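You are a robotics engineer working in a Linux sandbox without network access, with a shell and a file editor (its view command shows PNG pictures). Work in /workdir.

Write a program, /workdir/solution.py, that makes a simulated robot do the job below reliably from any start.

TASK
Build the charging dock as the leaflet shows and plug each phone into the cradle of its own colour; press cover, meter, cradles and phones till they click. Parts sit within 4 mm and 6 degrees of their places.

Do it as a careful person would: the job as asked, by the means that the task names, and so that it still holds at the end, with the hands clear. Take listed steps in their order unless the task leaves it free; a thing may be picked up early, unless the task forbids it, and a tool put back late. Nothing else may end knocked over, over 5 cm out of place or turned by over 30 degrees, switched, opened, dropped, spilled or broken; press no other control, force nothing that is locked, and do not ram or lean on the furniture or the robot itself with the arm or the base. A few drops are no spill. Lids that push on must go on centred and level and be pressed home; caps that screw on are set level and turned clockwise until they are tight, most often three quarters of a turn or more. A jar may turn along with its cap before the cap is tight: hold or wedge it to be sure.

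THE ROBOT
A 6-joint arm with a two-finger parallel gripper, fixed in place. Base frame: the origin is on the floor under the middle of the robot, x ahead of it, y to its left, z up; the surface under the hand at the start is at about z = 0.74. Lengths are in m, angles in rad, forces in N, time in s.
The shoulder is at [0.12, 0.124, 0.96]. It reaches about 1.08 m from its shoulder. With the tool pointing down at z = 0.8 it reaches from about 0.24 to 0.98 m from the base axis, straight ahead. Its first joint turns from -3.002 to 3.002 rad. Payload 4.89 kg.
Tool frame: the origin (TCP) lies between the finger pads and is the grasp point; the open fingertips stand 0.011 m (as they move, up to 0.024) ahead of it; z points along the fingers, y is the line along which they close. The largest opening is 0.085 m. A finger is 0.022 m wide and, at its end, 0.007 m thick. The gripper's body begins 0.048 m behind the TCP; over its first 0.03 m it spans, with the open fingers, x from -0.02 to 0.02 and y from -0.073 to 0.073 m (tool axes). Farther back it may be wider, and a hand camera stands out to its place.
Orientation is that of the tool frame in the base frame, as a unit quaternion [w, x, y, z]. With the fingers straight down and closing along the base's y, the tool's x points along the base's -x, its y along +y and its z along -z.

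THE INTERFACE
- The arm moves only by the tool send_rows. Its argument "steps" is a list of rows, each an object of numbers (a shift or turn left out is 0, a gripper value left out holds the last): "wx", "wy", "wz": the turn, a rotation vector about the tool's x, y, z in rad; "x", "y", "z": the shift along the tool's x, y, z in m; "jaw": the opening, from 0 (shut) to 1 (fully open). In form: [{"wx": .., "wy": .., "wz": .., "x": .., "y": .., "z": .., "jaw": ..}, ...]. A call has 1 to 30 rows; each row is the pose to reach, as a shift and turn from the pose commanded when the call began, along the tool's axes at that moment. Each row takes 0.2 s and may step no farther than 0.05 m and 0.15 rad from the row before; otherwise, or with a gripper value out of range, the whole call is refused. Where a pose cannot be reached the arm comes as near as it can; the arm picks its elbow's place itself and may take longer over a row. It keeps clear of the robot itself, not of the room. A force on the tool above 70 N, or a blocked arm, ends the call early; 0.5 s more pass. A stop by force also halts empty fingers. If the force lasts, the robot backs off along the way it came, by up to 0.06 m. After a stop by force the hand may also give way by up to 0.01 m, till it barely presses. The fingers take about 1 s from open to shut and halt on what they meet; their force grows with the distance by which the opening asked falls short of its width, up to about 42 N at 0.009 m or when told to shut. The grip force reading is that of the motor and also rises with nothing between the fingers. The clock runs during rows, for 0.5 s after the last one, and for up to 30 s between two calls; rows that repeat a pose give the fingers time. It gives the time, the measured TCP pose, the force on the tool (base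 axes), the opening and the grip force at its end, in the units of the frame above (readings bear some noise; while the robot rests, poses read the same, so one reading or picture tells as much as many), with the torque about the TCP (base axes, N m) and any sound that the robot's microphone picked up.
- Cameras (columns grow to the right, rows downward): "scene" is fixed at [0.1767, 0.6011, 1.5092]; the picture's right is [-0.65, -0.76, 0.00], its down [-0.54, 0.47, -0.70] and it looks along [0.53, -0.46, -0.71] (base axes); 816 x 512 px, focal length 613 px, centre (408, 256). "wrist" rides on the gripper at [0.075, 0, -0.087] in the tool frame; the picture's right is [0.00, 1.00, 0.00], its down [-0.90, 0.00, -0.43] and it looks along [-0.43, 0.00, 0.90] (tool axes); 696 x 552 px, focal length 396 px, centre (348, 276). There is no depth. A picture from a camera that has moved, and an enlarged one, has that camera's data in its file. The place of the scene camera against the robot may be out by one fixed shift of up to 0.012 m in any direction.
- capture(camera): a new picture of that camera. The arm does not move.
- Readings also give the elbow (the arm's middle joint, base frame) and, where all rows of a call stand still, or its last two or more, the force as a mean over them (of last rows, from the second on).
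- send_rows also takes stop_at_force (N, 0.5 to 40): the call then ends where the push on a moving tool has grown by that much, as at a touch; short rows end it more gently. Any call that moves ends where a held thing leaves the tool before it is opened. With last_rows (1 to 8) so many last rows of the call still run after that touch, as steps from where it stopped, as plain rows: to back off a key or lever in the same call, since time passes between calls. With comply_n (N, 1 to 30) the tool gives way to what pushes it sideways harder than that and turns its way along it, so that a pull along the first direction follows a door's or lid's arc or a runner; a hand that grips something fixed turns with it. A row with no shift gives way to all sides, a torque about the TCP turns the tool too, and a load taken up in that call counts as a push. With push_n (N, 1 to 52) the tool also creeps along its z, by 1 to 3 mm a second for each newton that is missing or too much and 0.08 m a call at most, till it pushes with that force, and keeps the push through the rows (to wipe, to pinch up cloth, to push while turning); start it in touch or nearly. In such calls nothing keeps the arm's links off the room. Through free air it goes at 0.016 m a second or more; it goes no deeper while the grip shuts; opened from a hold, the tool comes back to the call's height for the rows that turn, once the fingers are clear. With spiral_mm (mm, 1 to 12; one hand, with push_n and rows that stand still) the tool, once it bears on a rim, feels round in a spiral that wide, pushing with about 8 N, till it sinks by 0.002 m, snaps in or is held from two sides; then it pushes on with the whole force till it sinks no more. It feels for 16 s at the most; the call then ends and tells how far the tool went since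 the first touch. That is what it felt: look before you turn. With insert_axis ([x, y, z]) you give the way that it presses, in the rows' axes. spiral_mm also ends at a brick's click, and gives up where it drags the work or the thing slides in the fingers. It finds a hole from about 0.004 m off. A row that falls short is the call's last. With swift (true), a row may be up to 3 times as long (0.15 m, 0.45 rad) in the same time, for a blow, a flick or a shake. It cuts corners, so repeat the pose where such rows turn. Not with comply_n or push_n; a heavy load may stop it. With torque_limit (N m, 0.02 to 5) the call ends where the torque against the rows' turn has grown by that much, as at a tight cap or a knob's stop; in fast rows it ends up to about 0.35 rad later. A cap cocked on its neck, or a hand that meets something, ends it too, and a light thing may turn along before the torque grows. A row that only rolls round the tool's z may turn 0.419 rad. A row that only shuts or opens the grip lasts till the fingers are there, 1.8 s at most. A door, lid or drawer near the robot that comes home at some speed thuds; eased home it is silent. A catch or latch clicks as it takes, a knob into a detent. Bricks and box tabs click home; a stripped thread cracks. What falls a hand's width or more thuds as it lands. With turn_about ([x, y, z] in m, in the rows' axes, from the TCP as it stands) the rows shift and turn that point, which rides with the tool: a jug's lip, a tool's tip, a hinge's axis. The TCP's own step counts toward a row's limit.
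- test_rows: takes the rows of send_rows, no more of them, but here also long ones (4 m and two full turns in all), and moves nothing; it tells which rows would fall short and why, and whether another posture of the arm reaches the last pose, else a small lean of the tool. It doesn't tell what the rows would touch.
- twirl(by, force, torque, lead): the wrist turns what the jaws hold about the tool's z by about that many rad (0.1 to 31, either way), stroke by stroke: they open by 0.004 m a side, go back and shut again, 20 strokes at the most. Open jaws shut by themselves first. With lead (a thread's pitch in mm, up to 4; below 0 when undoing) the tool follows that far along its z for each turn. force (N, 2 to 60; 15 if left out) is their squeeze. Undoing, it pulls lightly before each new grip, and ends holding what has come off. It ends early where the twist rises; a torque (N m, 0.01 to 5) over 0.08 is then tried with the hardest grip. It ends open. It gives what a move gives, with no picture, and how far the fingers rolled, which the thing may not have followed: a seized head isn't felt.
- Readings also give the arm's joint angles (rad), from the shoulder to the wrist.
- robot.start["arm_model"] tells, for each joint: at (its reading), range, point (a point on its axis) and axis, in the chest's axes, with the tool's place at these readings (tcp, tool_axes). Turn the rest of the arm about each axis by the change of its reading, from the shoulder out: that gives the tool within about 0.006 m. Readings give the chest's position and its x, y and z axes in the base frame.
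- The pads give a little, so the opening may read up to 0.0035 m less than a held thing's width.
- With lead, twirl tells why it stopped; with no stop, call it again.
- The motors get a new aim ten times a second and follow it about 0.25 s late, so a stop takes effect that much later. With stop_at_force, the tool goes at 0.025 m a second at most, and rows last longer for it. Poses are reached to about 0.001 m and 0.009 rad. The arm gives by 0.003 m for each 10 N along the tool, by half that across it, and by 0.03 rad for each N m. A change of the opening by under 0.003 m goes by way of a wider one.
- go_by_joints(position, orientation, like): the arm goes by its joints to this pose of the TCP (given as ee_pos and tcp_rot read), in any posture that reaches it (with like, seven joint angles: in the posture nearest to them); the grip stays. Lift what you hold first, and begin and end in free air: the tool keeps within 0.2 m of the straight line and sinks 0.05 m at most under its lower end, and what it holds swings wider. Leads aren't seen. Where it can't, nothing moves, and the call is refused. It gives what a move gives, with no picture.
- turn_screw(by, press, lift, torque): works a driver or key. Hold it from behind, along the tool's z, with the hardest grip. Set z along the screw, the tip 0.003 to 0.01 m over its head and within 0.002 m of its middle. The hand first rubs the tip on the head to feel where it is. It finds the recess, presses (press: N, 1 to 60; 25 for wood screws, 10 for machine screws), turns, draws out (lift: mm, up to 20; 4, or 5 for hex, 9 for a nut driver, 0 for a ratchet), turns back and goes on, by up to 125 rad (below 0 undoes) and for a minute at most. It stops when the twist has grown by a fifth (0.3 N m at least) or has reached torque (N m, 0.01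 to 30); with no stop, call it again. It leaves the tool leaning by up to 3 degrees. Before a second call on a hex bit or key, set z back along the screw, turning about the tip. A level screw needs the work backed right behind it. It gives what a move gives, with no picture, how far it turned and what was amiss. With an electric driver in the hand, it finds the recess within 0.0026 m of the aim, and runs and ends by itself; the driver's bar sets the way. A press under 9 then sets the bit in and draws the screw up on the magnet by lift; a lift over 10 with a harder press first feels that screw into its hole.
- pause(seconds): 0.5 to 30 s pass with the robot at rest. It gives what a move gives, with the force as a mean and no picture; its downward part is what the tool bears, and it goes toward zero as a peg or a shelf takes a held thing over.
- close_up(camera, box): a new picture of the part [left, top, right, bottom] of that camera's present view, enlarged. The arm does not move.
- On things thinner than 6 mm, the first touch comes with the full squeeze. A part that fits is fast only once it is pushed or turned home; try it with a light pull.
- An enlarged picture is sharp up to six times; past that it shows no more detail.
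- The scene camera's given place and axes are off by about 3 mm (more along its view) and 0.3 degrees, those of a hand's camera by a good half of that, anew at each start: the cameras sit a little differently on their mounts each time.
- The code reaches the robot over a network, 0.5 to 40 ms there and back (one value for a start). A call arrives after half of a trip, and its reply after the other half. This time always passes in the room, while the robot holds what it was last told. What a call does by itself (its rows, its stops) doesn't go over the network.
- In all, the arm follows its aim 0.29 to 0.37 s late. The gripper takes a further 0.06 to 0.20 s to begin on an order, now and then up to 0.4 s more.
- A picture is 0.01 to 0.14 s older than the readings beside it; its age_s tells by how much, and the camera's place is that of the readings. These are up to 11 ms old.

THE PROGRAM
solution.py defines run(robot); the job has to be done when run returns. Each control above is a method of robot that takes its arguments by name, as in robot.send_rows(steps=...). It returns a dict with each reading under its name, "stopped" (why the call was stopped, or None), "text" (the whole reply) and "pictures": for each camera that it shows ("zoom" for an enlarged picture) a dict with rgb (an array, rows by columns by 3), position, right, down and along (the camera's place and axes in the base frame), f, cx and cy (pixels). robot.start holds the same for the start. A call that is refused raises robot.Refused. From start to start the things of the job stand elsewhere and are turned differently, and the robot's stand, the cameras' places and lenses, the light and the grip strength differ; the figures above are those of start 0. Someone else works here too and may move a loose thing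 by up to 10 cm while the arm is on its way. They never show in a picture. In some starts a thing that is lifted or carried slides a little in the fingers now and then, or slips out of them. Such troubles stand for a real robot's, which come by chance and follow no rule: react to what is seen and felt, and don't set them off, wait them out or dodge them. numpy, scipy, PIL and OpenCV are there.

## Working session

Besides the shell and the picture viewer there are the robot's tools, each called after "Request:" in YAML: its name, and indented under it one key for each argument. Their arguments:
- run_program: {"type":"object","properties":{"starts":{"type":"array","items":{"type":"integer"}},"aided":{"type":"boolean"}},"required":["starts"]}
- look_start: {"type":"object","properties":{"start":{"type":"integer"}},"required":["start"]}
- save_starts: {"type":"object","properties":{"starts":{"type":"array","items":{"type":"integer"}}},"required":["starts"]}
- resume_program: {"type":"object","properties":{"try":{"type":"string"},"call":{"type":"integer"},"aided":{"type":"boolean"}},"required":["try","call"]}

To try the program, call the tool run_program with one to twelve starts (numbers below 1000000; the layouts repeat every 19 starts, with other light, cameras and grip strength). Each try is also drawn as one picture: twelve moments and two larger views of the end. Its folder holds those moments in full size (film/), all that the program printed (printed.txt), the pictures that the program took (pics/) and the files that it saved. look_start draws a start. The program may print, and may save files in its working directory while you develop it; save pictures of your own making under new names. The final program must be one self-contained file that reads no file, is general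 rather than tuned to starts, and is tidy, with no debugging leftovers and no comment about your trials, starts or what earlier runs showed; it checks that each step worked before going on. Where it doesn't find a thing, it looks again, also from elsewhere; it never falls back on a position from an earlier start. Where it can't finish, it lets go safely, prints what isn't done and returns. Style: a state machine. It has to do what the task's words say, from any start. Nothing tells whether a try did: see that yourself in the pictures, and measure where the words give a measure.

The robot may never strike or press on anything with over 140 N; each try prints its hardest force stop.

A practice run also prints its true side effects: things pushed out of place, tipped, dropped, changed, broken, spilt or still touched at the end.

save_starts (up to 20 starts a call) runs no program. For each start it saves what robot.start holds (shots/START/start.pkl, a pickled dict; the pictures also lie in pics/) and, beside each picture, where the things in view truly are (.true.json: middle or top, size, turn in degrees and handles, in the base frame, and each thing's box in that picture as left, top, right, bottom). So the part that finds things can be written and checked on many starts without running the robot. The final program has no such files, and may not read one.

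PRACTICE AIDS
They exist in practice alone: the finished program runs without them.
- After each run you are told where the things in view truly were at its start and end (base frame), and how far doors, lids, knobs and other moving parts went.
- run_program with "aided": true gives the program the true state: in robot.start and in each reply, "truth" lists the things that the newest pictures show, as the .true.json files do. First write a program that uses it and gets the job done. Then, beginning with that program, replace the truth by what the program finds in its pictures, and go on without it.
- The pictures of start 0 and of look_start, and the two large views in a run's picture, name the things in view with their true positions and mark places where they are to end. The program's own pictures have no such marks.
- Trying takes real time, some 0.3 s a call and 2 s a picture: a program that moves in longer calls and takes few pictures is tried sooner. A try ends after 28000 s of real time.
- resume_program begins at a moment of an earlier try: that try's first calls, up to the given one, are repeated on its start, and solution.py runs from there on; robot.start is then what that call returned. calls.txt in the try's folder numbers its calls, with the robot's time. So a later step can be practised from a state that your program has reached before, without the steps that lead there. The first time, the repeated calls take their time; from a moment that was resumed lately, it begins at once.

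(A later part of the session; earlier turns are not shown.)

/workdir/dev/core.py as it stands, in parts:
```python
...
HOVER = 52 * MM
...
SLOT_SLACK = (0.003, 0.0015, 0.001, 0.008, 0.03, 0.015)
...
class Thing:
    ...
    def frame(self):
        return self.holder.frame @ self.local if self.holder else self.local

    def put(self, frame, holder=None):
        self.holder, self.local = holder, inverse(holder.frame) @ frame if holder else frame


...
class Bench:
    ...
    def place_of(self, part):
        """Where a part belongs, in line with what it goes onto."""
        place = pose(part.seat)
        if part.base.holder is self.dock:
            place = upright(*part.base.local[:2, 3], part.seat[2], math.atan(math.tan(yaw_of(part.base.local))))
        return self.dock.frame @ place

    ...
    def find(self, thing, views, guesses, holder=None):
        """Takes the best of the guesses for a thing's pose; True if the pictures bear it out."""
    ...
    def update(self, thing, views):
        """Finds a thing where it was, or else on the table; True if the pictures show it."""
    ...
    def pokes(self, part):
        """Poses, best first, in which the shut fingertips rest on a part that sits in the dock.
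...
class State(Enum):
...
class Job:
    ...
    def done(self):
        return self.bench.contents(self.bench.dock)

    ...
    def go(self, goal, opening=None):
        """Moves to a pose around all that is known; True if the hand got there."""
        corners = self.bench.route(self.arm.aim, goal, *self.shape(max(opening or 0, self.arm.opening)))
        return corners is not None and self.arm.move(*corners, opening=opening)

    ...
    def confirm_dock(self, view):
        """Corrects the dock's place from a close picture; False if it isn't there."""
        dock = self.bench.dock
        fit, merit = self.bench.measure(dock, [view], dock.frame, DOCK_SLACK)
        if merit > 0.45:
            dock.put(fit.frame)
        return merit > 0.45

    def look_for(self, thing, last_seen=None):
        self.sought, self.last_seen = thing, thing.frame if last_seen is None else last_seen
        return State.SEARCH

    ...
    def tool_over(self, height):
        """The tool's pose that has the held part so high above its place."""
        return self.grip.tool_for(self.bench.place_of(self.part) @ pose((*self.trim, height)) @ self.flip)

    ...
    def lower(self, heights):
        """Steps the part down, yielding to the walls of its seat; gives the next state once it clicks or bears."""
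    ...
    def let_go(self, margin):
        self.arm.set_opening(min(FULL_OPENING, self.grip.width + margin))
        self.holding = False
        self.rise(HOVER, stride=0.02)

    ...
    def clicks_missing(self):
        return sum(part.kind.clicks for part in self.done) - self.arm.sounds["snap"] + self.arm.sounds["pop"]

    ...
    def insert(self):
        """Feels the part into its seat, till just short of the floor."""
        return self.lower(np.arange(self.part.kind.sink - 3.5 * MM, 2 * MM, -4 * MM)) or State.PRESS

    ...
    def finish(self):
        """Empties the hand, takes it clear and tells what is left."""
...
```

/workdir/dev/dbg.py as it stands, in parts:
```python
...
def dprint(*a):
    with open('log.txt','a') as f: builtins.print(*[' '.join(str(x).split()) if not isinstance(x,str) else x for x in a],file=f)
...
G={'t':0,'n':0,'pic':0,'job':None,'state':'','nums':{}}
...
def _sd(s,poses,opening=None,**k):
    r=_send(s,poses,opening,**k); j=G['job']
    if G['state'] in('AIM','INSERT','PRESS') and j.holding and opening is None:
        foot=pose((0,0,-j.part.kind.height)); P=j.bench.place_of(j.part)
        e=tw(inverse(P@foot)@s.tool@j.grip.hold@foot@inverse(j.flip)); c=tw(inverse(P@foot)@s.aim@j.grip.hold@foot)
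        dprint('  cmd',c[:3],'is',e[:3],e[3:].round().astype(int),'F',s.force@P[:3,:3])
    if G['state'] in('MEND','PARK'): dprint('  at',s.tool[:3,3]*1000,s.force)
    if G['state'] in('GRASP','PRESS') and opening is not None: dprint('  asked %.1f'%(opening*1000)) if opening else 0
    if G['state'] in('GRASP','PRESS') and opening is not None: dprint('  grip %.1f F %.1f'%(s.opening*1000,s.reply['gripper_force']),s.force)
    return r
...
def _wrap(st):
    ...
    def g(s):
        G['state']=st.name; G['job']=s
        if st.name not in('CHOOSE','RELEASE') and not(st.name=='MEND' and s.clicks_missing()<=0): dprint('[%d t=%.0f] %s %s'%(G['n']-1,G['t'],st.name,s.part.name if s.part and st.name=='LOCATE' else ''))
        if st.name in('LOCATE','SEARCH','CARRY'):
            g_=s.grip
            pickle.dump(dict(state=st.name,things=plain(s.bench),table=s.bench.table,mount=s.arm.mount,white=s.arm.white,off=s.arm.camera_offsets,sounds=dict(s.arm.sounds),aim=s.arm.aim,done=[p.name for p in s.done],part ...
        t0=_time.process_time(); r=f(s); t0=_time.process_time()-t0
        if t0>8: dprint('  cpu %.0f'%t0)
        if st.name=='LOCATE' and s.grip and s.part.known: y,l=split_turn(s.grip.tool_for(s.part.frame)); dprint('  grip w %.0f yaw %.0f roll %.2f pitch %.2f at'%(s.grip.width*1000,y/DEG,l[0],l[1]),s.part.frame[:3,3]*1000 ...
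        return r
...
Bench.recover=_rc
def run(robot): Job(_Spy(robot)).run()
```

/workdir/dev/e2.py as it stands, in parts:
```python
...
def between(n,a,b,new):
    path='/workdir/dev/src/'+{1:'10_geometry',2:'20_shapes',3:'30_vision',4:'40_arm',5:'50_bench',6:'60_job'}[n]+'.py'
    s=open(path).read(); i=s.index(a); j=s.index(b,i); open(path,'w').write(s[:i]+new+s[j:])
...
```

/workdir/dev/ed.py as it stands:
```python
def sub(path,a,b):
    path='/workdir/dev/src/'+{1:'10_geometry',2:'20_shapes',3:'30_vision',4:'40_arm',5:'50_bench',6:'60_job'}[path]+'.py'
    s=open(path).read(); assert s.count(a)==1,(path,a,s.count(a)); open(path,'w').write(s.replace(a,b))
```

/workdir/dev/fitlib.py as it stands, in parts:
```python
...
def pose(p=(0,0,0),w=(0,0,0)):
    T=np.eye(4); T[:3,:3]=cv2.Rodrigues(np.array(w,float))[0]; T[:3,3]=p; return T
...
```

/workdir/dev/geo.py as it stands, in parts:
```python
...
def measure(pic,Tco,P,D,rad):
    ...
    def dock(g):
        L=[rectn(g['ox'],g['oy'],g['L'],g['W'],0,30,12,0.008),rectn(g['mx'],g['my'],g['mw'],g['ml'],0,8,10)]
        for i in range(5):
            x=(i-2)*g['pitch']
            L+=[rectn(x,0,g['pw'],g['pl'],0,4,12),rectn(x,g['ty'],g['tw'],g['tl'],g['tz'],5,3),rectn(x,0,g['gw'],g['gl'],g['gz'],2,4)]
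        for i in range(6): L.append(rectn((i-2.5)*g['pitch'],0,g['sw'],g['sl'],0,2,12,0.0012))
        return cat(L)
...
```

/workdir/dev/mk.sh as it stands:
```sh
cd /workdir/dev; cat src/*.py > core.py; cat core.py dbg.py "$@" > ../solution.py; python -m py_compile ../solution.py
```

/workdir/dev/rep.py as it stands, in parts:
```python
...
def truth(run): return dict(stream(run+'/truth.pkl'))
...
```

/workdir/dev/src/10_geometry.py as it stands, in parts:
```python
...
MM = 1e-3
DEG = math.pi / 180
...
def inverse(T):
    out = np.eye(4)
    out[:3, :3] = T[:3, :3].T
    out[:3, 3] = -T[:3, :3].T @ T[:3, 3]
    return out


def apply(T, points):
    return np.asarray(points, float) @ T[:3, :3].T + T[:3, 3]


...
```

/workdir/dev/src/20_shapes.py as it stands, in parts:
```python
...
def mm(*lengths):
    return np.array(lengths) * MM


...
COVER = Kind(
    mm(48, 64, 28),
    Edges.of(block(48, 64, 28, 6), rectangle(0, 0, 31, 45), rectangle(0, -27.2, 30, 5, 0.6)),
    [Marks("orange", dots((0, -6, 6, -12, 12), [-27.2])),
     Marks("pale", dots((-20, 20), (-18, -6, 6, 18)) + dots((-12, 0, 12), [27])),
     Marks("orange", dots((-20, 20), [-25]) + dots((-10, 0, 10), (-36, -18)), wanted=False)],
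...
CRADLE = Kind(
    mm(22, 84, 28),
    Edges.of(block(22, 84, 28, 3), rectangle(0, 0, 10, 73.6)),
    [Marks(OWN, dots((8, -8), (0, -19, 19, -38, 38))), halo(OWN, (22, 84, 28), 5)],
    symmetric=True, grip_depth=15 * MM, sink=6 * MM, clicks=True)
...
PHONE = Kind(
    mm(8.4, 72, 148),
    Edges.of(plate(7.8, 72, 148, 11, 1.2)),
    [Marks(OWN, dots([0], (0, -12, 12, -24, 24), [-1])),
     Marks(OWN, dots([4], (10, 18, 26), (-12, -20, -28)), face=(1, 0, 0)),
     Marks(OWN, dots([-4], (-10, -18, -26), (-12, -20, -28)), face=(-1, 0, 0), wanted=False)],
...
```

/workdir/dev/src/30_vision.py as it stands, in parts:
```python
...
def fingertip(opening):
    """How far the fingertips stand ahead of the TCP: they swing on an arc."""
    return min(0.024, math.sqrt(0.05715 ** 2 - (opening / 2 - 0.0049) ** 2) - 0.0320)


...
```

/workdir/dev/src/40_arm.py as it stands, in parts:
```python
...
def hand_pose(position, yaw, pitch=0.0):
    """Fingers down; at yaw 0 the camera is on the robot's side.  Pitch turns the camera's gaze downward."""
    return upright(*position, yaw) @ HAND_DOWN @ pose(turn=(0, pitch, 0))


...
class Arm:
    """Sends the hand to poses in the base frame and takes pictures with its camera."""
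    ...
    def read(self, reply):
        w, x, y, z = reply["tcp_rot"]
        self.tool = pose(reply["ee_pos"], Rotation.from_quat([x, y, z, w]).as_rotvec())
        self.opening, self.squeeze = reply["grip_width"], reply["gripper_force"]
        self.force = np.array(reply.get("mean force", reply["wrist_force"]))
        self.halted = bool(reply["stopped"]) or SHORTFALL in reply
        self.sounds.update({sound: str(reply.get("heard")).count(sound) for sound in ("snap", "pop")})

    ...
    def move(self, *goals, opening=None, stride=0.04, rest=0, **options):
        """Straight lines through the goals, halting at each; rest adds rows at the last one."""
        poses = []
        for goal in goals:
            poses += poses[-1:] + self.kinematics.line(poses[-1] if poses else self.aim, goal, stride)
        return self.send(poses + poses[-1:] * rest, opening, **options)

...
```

Request:
run_program:
  starts: [76,77,80,84,85,86]
  aided: true

```text
start 76: the program ran to its end; ended at 588 s after 392 calls; force stops 0; side effects: none; picture: runs/025_start76/film.png
truly, at the start (base frame, m): dock base middle [0.571, 0.254, 0.752], turned 174.0 degrees; power module middle [0.802, 0.115, 0.756], turned 114.0 degrees; divider middle [0.635, -0.101, 0.787], turned -21.0 degrees; divider middle [0.667, -0.113, 0.787], turned -21.0 degrees; divider middle [0.697, -0.124, 0.787], turned -21.0 degrees; divider middle [0.727, -0.136, 0.787], turned -21.0 degrees; divider middle [0.755, -0.146, 0.787], turned -21.0 degrees; divider middle [0.784, -0.158, 0.787], turned -21.0 degrees; module cover middle [0.676, 0.079, 0.756], turned 67.0 degrees; current meter middle [0.798, 0.002, 0.75], turned 19.0 degrees; red cradle middle [0.543, 0.099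, 0.754], turned -103.0 degrees; red mended phone middle [0.764, 0.488, 0.822], turned 179.0 degrees; yellow cradle middle [0.799, 0.398, 0.756], turned -93.0 degrees; yellow mended phone middle [0.844, 0.487, 0.822], turned 179.0 degrees; green cradle middle [0.877, -0.012, 0.756], turned -130.0 degrees; green mended phone middle [0.684, 0.489, 0.822], turned 179.0 degrees
truly, at the end (base frame, m): dock base middle [0.57, 0.254, 0.752], turned 174.0 degrees; divider middle [0.635, -0.101, 0.787], turned -21.0 degrees; divider middle [0.667, -0.113, 0.787], turned -21.0 degrees; divider middle [0.697, -0.124, 0.787], turned -21.0 degrees; divider middle [0.727, -0.136, 0.787], turned -21.0 degrees; divider middle [0.755, -0.146, 0.787], turned -21.0 degrees; divider middle [0.784, -0.158, 0.787], turned -21.0 degrees; module cover middle [0.452, 0.266, 0.776], turned 175.0 degrees; current meter middle [0.452, 0.266, 0.792], turned 175.0 degrees; red cradle middle [0.688, 0.242, 0.772], turned -6.0 degrees; red mended phone middle [0.688, 0.242, 0.84], turned 174.0 degrees; yellow cradle middle [0.646, 0.246, 0.772], turned -6.0 degrees; yellow mended phone middle [0.646, 0.246, 0.84], turned 174.0 degrees; green cradle middle [0.605, 0.25, 0.771], turned -6.0 degrees; green mended phone middle [0.604, 0.25, 0.84], turned 174.0 degrees; blue cradle middle [0.563, 0.255, 0.771], turned 174.0 degrees
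Not done: divider 1, divider 2, divider 3, divider 4, divider 5, divider 6

start 77: the program ran to its end; ended at 540 s after 379 calls; force stops 0; side effects: none; picture: runs/025_start77/film.png
truly, at the start (base frame, m): dock base middle [0.64, 0.195, 0.753], turned -90.0 degrees; power module middle [0.78, 0.121, 0.756], turned 23.0 degrees; divider middle [0.565, -0.12, 0.787], turned 4.0 degrees; divider middle [0.6, -0.118, 0.787], turned 4.0 degrees; divider middle [0.632, -0.116, 0.787], turned 4.0 degrees; divider middle [0.664, -0.114, 0.787], turned 4.0 degrees; divider middle [0.693, -0.112, 0.787], turned 4.0 degrees; divider middle [0.725, -0.11, 0.787], turned 4.0 degrees; module cover middle [0.577, -0.023, 0.756], turned -87.0 degrees; current meter middle [0.649, -0.003, 0.75], turned 169.0 degrees; red cradle middle [0.816, 0.331, 0.756], turned -5.0 degrees; red mended phone middle [0.621, 0.499, 0.821], turned 178.0 degrees; yellow cradle middle [0.507, 0.397, 0.754], turned 126.0 degrees; yellow mended phone middle [0.701, 0.497, 0.822], turned 178.0 degrees; green cradle middle [0.423, 0.184, 0.754], turned -172.0 degrees; green mended phone middle [0.541, 0.501, 0.821], turned 178.0 degrees
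truly, at the end (base frame, m): dock base middle [0.639, 0.195, 0.753], turned -90.0 degrees; divider middle [0.565, -0.12, 0.787], turned 4.0 degrees; divider middle [0.6, -0.118, 0.787], turned 4.0 degrees; divider middle [0.632, -0.116, 0.787], turned 4.0 degrees; divider middle [0.664, -0.114, 0.787], turned 4.0 degrees; divider middle [0.693, -0.112, 0.787], turned 4.0 degrees; divider middle [0.725, -0.11, 0.787], turned 4.0 degrees; module cover middle [0.639, 0.077, 0.778], turned -90.0 degrees; current meter middle [0.639, 0.077, 0.794], turned -90.0 degrees; red cradle middle [0.639, 0.314, 0.772], turned -90.0 degrees; red mended phone middle [0.639, 0.314, 0.84], turned -90.0 degrees; yellow cradle middle [0.639, 0.272, 0.772], turned 90.0 degrees; yellow mended phone middle [0.639, 0.272, 0.84], turned -90.0 degrees; green cradle middle [0.639, 0.23, 0.772], turned -90.0 degrees; green mended phone middle [0.639, 0.23, 0.84], turned -90.0 degrees; blue cradle middle [0.639, 0.188, 0.772], turned -90.0 degrees
Not done: divider 1, divider 2, divider 3, divider 4, divider 5, divider 6

start 80: the program ran to its end; ended at 600 s after 379 calls; force stops 0; side effects: none; picture: runs/025_start80/film.png
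truly, at the start (base frame, m): dock base middle [0.649, 0.269, 0.752], turned 13.0 degrees; power module middle [0.903, 0.512, 0.756], turned 67.0 degrees; divider middle [0.554, -0.09, 0.785], turned 19.0 degrees; divider middle [0.588, -0.078, 0.785], turned 19.0 degrees; divider middle [0.618, -0.068, 0.786], turned 19.0 degrees; divider middle [0.645, -0.059, 0.786], turned 19.0 degrees; divider middle [0.675, -0.048, 0.787], turned 19.0 degrees; divider middle [0.706, -0.038, 0.787], turned 19.0 degrees; module cover middle [0.861, 0.058, 0.756], turned 152.0 degrees; current meter middle [0.696, 0.102, 0.75], turned -161.0 degrees; red cradle middle [0.91, 0.186, 0.756], turned -10.0 degrees; red mended phone middle [0.692, 0.449, 0.821], turned 175.0 degrees; yellow cradle middle [0.857, 0.601, 0.756], turned -88.0 degrees; yellow mended phone middle [0.772, 0.441, 0.822], turned 175.0 degrees; green cradle middle [0.875, -0.068, 0.756], turned -155.0 degrees; green mended phone middle [0.613, 0.456, 0.821], turned 175.0 degrees
truly, at the end (base frame, m): dock base middle [0.648, 0.269, 0.752], turned 13.0 degrees; divider middle [0.554, -0.09, 0.785], turned 19.0 degrees; divider middle [0.588, -0.078, 0.785], turned 19.0 degrees; divider middle [0.618, -0.068, 0.786], turned 19.0 degrees; divider middle [0.645, -0.059, 0.786], turned 19.0 degrees; divider middle [0.675, -0.048, 0.787], turned 19.0 degrees; divider middle [0.706, -0.038, 0.787], turned 19.0 degrees; module cover middle [0.763, 0.295, 0.778], turned 13.0 degrees; current meter middle [0.763, 0.295, 0.794], turned 13.0 degrees; red cradle middle [0.532, 0.243, 0.77], turned -167.0 degrees; red mended phone middle [0.532, 0.243, 0.838], turned 13.0 degrees; yellow cradle middle [0.573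, 0.252, 0.771], turned -167.0 degrees; yellow mended phone middle [0.573, 0.252, 0.839], turned 13.0 degrees; green cradle middle [0.614, 0.261, 0.771], turned -167.0 degrees; green mended phone middle [0.614, 0.261, 0.839], turned 13.0 degrees; blue cradle middle [0.655, 0.271, 0.771], turned -167.0 degrees
Not done: divider 1, divider 2, divider 3, divider 4, divider 5, divider 6

start 84: the program ran to its end; ended at 515 s after 370 calls; force stops 0; side effects: none; picture: runs/025_start84/film.png
truly, at the start (base frame, m): dock base middle [0.59, 0.074, 0.752], turned -108.0 degrees; power module middle [0.583, 0.289, 0.755], turned -101.0 degrees; divider middle [0.614, -0.16, 0.787], turned -18.0 degrees; divider middle [0.647, -0.171, 0.787], turned -18.0 degrees; divider middle [0.678, -0.181, 0.787], turned -18.0 degrees; divider middle [0.708, -0.191, 0.787], turned -18.0 degrees; divider middle [0.736, -0.2, 0.787], turned -18.0 degrees; divider middle [0.766, -0.21, 0.787], turned -18.0 degrees; module cover middle [0.793, -0.048, 0.756], turned -27.0 degrees; current meter middle [0.87, -0.143, 0.75], turned -154.0 degrees; red cradle middle [0.83, 0.19, 0.756], turned -96.0 degrees; red mended phone middle [0.635, 0.428, 0.821], turned -165.0 degrees; yellow cradle middle [0.833, 0.295, 0.756], turned 38.0 degrees; yellow mended phone middle [0.712, 0.449, 0.822], turned -165.0 degrees; green cradle middle [0.83, 0.146, 0.756], turned -90.0 degrees; green mended phone middle [0.558, 0.408, 0.821], turned -165.0 degrees
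truly, at the end (base frame, m): dock base middle [0.59, 0.074, 0.752], turned -108.0 degrees; divider middle [0.614, -0.16, 0.787], turned -18.0 degrees; divider middle [0.647, -0.171, 0.787], turned -18.0 degrees; divider middle [0.678, -0.181, 0.787], turned -18.0 degrees; divider middle [0.708, -0.191, 0.787], turned -18.0 degrees; divider middle [0.736, -0.2, 0.787], turned -18.0 degrees; divider middle [0.766, -0.21, 0.787], turned -18.0 degrees; module cover middle [0.554, -0.039, 0.776], turned -108.0 degrees; current meter middle [0.554, -0.039, 0.792], turned -108.0 degrees; red cradle middle [0.626, 0.187, 0.772], turned -108.0 degrees; red mended phone middle [0.625, 0.187, 0.84], turned -108.0 degrees; yellow cradle middle [0.613, 0.147, 0.772], turned 73.0 degrees; yellow mended phone middle [0.613, 0.147, 0.84], turned -107.0 degrees; green cradle middle [0.6, 0.107, 0.771], turned -107.0 degrees; green mended phone middle [0.6, 0.107, 0.839], turned -107.0 degrees; blue cradle middle [0.588, 0.067, 0.771], turned -107.0 degrees
Not done: divider 1, divider 2, divider 3, divider 4, divider 5, divider 6

start 85: the program ran to its end; ended at 553 s after 380 calls; force stops 0; side effects: none; picture: runs/025_start85/film.png
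truly, at the start (base frame, m): dock base middle [0.427, 0.284, 0.752], turned 0.0 degrees; power module middle [0.384, 0.177, 0.754], turned 37.0 degrees; divider middle [0.512, -0.048, 0.787], turned -29.0 degrees; divider middle [0.542, -0.065, 0.787], turned -29.0 degrees; divider middle [0.57, -0.08, 0.787], turned -29.0 degrees; divider middle [0.598, -0.096, 0.787], turned -29.0 degrees; divider middle [0.624, -0.11, 0.787], turned -29.0 degrees; divider middle [0.652, -0.125, 0.787], turned -29.0 degrees; module cover middle [0.699, 0.143, 0.756], turned 125.0 degrees; current meter middle [0.393, -0.036, 0.748], turned 167.0 degrees; red cradle middle [0.48, 0.114, 0.756], turned -14.0 degrees; red mended phone middle [0.54, 0.419, 0.821], turned 179.0 degrees; yellow cradle middle [0.698, 0.494, 0.756], turned -172.0 degrees; yellow mended phone middle [0.62, 0.419, 0.822], turned 179.0 degrees; green cradle middle [0.555, 0.074, 0.756], turned -142.0 degrees; green mended phone middle [0.46, 0.42, 0.821], turned 179.0 degrees
truly, at the end (base frame, m): dock base middle [0.426, 0.284, 0.752], turned 0.0 degrees; divider middle [0.512, -0.048, 0.787], turned -29.0 degrees; divider middle [0.542, -0.065, 0.787], turned -29.0 degrees; divider middle [0.57, -0.08, 0.787], turned -29.0 degrees; divider middle [0.598, -0.096, 0.787], turned -29.0 degrees; divider middle [0.624, -0.11, 0.787], turned -29.0 degrees; divider middle [0.652, -0.125, 0.787], turned -29.0 degrees; module cover middle [0.544, 0.285, 0.778], turned 0.0 degrees; current meter middle [0.544, 0.285, 0.794], turned 0.0 degrees; red cradle middle [0.307, 0.283, 0.77], turned 0.0 degrees; red mended phone middle [0.307, 0.283, 0.838], turned 0.0 degrees; yellow cradle middle [0.349, 0.283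, 0.771], turned -180.0 degrees; yellow mended phone middle [0.349, 0.283, 0.839], turned 0.0 degrees; green cradle middle [0.391, 0.284, 0.771], turned 0.0 degrees; green mended phone middle [0.391, 0.284, 0.839], turned 0.0 degrees; blue cradle middle [0.433, 0.284, 0.771], turned 0.0 degrees
Not done: divider 1, divider 2, divider 3, divider 4, divider 5, divider 6

start 86: the program ran to its end; ended at 565 s after 384 calls; force stops 0; side effects: none; picture: runs/025_start86/film.png
truly, at the start (base frame, m): dock base middle [0.54, 0.245, 0.753], turned -90.0 degrees; power module middle [0.732, 0.135, 0.756], turned 113.0 degrees; divider middle [0.422, -0.069, 0.786], turned 4.0 degrees; divider middle [0.457, -0.066, 0.786], turned 4.0 degrees; divider middle [0.489, -0.064, 0.786], turned 4.0 degrees; divider middle [0.518, -0.062, 0.787], turned 4.0 degrees; divider middle [0.55, -0.06, 0.787], turned 4.0 degrees; divider middle [0.582, -0.058, 0.787], turned 4.0 degrees; module cover middle [0.65, 0.252, 0.756], turned -7.0 degrees; current meter middle [0.734, 0.005, 0.75], turned 38.0 degrees; red cradle middle [0.675, 0.354, 0.756], turned -76.0 degrees; red mended phone middle [0.573, 0.496, 0.822], turned 170.0 degrees; yellow cradle middle [0.355, 0.319, 0.754], turned -167.0 degrees; yellow mended phone middle [0.651, 0.482, 0.822], turned 170.0 degrees; green cradle middle [0.4, 0.216, 0.754], turned -56.0 degrees; green mended phone middle [0.494, 0.511, 0.822], turned 170.0 degrees
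truly, at the end (base frame, m): dock base middle [0.538, 0.245, 0.753], turned -90.0 degrees; divider middle [0.422, -0.069, 0.786], turned 4.0 degrees; divider middle [0.457, -0.066, 0.786], turned 4.0 degrees; divider middle [0.489, -0.064, 0.786], turned 4.0 degrees; divider middle [0.518, -0.062, 0.787], turned 4.0 degrees; divider middle [0.55, -0.06, 0.787], turned 4.0 degrees; divider middle [0.582, -0.058, 0.787], turned 4.0 degrees; module cover middle [0.538, 0.127, 0.778], turned -90.0 degrees; current meter middle [0.538, 0.127, 0.794], turned -90.0 degrees; red cradle middle [0.538, 0.364, 0.772], turned -90.0 degrees; red mended phone middle [0.538, 0.364, 0.84], turned -90.0 degrees; yellow cradle middle [0.538, 0.322, 0.772], turned 90.0 degrees; yellow mended phone middle [0.538, 0.322, 0.84], turned -90.0 degrees; green cradle middle [0.538, 0.28, 0.772], turned -90.0 degrees; green mended phone middle [0.538, 0.28, 0.84], turned -90.0 degrees; blue cradle middle [0.538, 0.238, 0.772], turned -90.0 degrees
Not done: divider 1, divider 2, divider 3, divider 4, divider 5, divider 6
```

```bash
cd /workdir/runs; for f in 025_*/log.txt; do echo $f; awk '/RESULT/{r=$0; getline; getline; getline; getline; print r, "|", $0}' $f | sed 's/RESULT//; s/merit.*//; s/fit m[0-9]* d= [a-z]* *[a-z]*//' | cut -c1-220; done
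```

```text
025_start76/log.txt
   early meter 1 | [88 t=173] MEND 
   poke purple phone snap 1 pop 0 0 held [-0.9 0.4 1.3] free [ 2.1 0.1 -11.7] F [-0.1 -0. -0.1 1.1 2. ] [-0.1 -0.1] |   [-0.1 -0.1 -0. -0.5 -0.3 0.2] 
   poke blue phone snap 1 pop 0 0 held [ 1.3 -0.3 5.5] free [-0.3 0.3 -9.6] F [ 0.4 -0.1 -0.2 0.3 1.9] [-0. -0.] |   [-0. -0.2 0. -0.3 -0.2 0.8] 
   poke green phone snap 1 pop 0 0 held [0.4 0.5 1.4] free [ -3.7 -0.4 -16.2] F [0.2 0. 0.1 1.2 2.9] [ 1.3 -0.3] |   [ 0.1 -0.1 0.1 -0.1 -0.1 0.2] 
   poke yellow phone snap 1 pop 0 0 held [ 0.4 -1. 2.4] free [ 4.2 -1.5 6.1] F [-0. 0.1 0.9 2.7] [-0.5 0.3] |   [-0.1 -0.1 -0. -0.1 -0.1 0.3] 
   poke red phone snap 1 pop 0 0 held [ 0.6 -0.8 4.6] free [-3.7 1.4 -9.1] F [-0.1 0.1 0. 2.5 4.4 6.3] [ 2.2 -1.8] |   [-0.3 -0.2 0. -0.1 -0.2 -0.3] 
025_start77/log.txt
   poke meter snap 1 pop 0 0 held [ 0. -0.1 0.8] free [ 0.3 0.8 -2. ] F [0.3 1.7 3.5] [ 0.1 -0.6] |   [-0. -0.2 0.1 0.4 -0.2 0.3] 
   poke purple phone snap 1 pop 0 0 held [-0.3 -0.4 -1.2] free [-0.8 2. 2.9] F [0.1 0.1 0. 2.3 4.9 6.9 9. ] [ 1.1 -2.6] |   [ 0.1 -0.1 -0.1 -0.1 0. 0.1] 
   poke blue phone snap 1 pop 0 0 held [0.4 0.1 4.4] free [ -3.9 -2.2 -10.7] F [-0.1 -0.1 1.8 4. 4. 4.6] [0.8 1.1] |   [ 0. -0.1 0.1 0.2 0.3 0.5] 
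   poke green phone snap 1 pop 0 0 held [-0.2 -0. 1.4] free [-3.6 -0.1 -6.7] F [ 0. -0.1 0.1 1.6 3. ] [ 0.9 -0.8] |   [ 0. 0.1 0. -0. 0.1 -0.5] 
   poke yellow phone snap 1 pop 1 1 held [0.2 0.2 3.2] free [ -3.4 1.1 -12.4] F [0. 0.1 0.3 1.8 2.8] [ 0.7 -0.6] |   [-0.1 -0.1 0. -0.1 0. -0. ] 
   poke red phone snap 1 pop 0 0 held [-0.4 0.2 -0.7] free [ -3. -1.5 -19.2] F [-0.3 0. 0. 1.6] [-0.1 0.1] |   [ 0.2 -0.3 -0.1 0.3 -0.1 0.2] 
025_start80/log.txt
   poke meter snap 1 pop 0 0 held [-0.3 0.3 -2.9] free [0.1 1.2 0.3] F [0.5 1. 1.2] [-0.2 0. ] |   [-0. 0.2 0.1 0. 0.1 0.2] 
   poke purple phone snap 1 pop 0 0 held [ 0.8 0.1 -0.6] free [-2.9 -0.8 -4. ] F [ 0.1 0. -0.1 0.7 3.9 4.9 5.7] [1.4 1.3] |   [-0.1 0.2 0. -0.3 -0. -0.3] 
   poke blue phone snap 1 pop 0 0 held [ 0. -0.1 -1.6] free [-2.5 0.4 3.6] F [-0.2 0.1 0.2 1.7 2.2 4.9] [ 1.1 -0.2] |   [ 0. 0.2 -0.1 -0.2 -0.1 0.4] 
   poke green phone snap 1 pop 0 0 held [-0.5 -0.5 -5.6] free [-2.5 -0.4 -1.2] F [-0.1 -0. 1.1 2.9 3.7] [0.6 0.3] |   [-0.1 0. -0. -0.5 -0.2 -0. ] 
   poke yellow phone snap 1 pop 0 0 held [-0.2 -0.3 -2.1] free [ 0.6 -1.3 -17.4] F [ 0. -0. 1.3 2.5 4.7 6.5] [-1.4 1.4] |   [ 0.1 0.1 0.1 -0.3 0. 0.1] 
   poke red phone snap 1 pop 0 0 held [-0.2 0.1 -0.4] free [-1.1 -1.1 5.9] F [-0.1 -0.5 -0.2 1.9 5.1 5.4 6.5] [1.7 1.7] |   [ 0.1 -0.1 -0.1 -0.2 -0.3 0.4] 
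025_start84/log.txt
   poke meter snap 1 pop 0 0 held [ 0.3 0.4 -4.1] free [ 0.5 1.4 -2. ] F [-0.1 0.4 0.3] [-0.2 0.3] |   [ 0.1 0. -0.1 -0.3 -0.1 -0.2] 
   poke purple phone snap 1 pop 0 0 held [-0.2 0.2 -1.4] free [ 6.6 -0.4 29. ] F [-0. -0. 1. 3.3] [-0.9 -0.2] |   [ 0. 0.1 -0.1 0.5 -0.1 0.3] 
   poke blue phone snap 1 pop 0 0 held [0. 0.1 1. ] free [-0.6 -1.3 10.6] F [-0.2 0. -0.2 1.8 3.1] [0.6 0.1] |   [-0.1 -0.1 0.1 0.3 0.1 -0.2] 
   poke green phone snap 1 pop 0 0 held [-0.6 -0.8 2.5] free [ 1.9 0.3 -6.2] F [-0. -0.1 0.3 2.1 3.7] [-0.7 -0.1] |   [-0.1 0.1 0.1 0. 0.3 -0.2] 
   poke yellow phone snap 1 pop 0 0 held [-0.5 -1.1 -3.3] free [ 6.6 2.2 17.6] F [0. 0. 1.6 2.7 4.7 6.4] [-2.3 -0.7] |   [-0.2 -0. 0. 0. -0. -0.8] 
   poke red phone snap 1 pop 0 0 held [ 0.2 -0. 2.8] free [-3.9 -1.6 -6.7] F [-0.1 -0.2 1. 2.5 2.9] [ 0.4 -0.4] |   [-0.1 -0.1 -0. -0. -0. 0.1] 
025_start85/log.txt
   poke meter snap 1 pop 0 0 held [ 0.3 0.7 -2. ] free [ 0.6 1.6 -2.1] F [ 0.1 -0.3 1. 1.9] [-0.7 -0. ] |   [-0.1 -0.1 -0. -0.5 -0.1 0.7] 
   poke purple phone snap 1 pop 0 0 held [1.2 0.2 1.6] free [-2.1 -0.3 -2. ] F [ 0.1 -0.3 0.3 0.1 1.4] [ 0.1 -0. ] |   [-0.1 -0.2 -0.1 0.4 0.2 -1.2] 
   poke blue phone snap 1 pop 0 0 held [ 0.7 -0.2 0.4] free [-2.4 0.4 -3.2] F [ 0. 0. -0.2 0.7 2.8 4.8 6.8] [ 1.2 -1.6] |   [-0.2 0.1 -0. -0. 0. 0. ] 
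   poke green phone snap 1 pop 0 0 held [-0.1 -0. -0.9] free [-1.4 0.1 13.9] F [-0. -0. -0.2 0.3 1. ] [-0.2 -0.1] |   [-0. -0.1 -0. 0.2 0.1 0.1] 
   poke yellow phone snap 1 pop 0 0 held [-0.6 -0.9 -2.4] free [-2.4 -0.4 -1.2] F [ 0. -0.1 0. 0.2 2.7 3.6] [ 0.4 -0.2] |   [ 0. -0.6 -0.2 0.1 0.1 -0.8] 
   poke red phone snap 1 pop 0 0 held [ 1.1 -0. 4.3] free [-2.1 -0.5 -2.8] F [ 0.1 -0.3 0.3 2.6 3.2] [0.2 0.2] |   [ 0.1 0.1 -0.1 0.2 -0.2 -0.9] 
025_start86/log.txt
   poke meter snap 1 pop 0 0 held [-0.1 -0.2 2.4] free [-0.2 0.6 -0.6] F [-0.1 0.5 2.2 2.7] [ 0.1 -0.2] |   [ 0.1 0.2 0. 0. 0. -0.4] 
   poke purple phone snap 1 pop 0 0 held [ 0.7 -0.2 -0.1] free [-2. 1. 1.2] F [-0.4 -0. 0.3 0.1 3.4 5.1 9.1 9.6 13.7] [ 1.6 -3.3] |   [-0.1 -0.2 -0.1 -0.1 0.3 -0.6] 
   poke blue phone snap 1 pop 0 0 held [ 0.6 0.1 -1.6] free [ -4.6 0.6 -14. ] F [0.2 0.2 0.8 0.4 2. 4.6] [ 1. -0.4] |   [ 0.1 -0.1 -0.1 0.3 0.1 0.5] 
   poke green phone snap 1 pop 0 0 held [-1.2 -1.2 -0. ] free [ 1.8 0.3 -7.1] F [0.2 0.1 0.7 2.1] [-0.3 -0.1] |   [ 0. -0.1 -0.1 -0.1 -0.2 -0.5] 
   poke yellow phone snap 1 pop 0 0 held [0.1 0.6 1.4] free [ -3.9 1.8 -15.5] F [-0.2 -0.1 -0.2 3.3 4.5 6.4 8.7 10.6] [ 1.1 -3.9] |   [ 0.1 0.1 0.1 -0.2 0. 0.3] 
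   poke red phone snap 1 pop 0 0 held [0.3 0.7 2.5] free [ -4.6 0.7 -15.8] F [0.3 0.2 1.3 1.3] [0.2 0.2] |   [-0. -0. 0. -0.2 -0. -0.6] 
```

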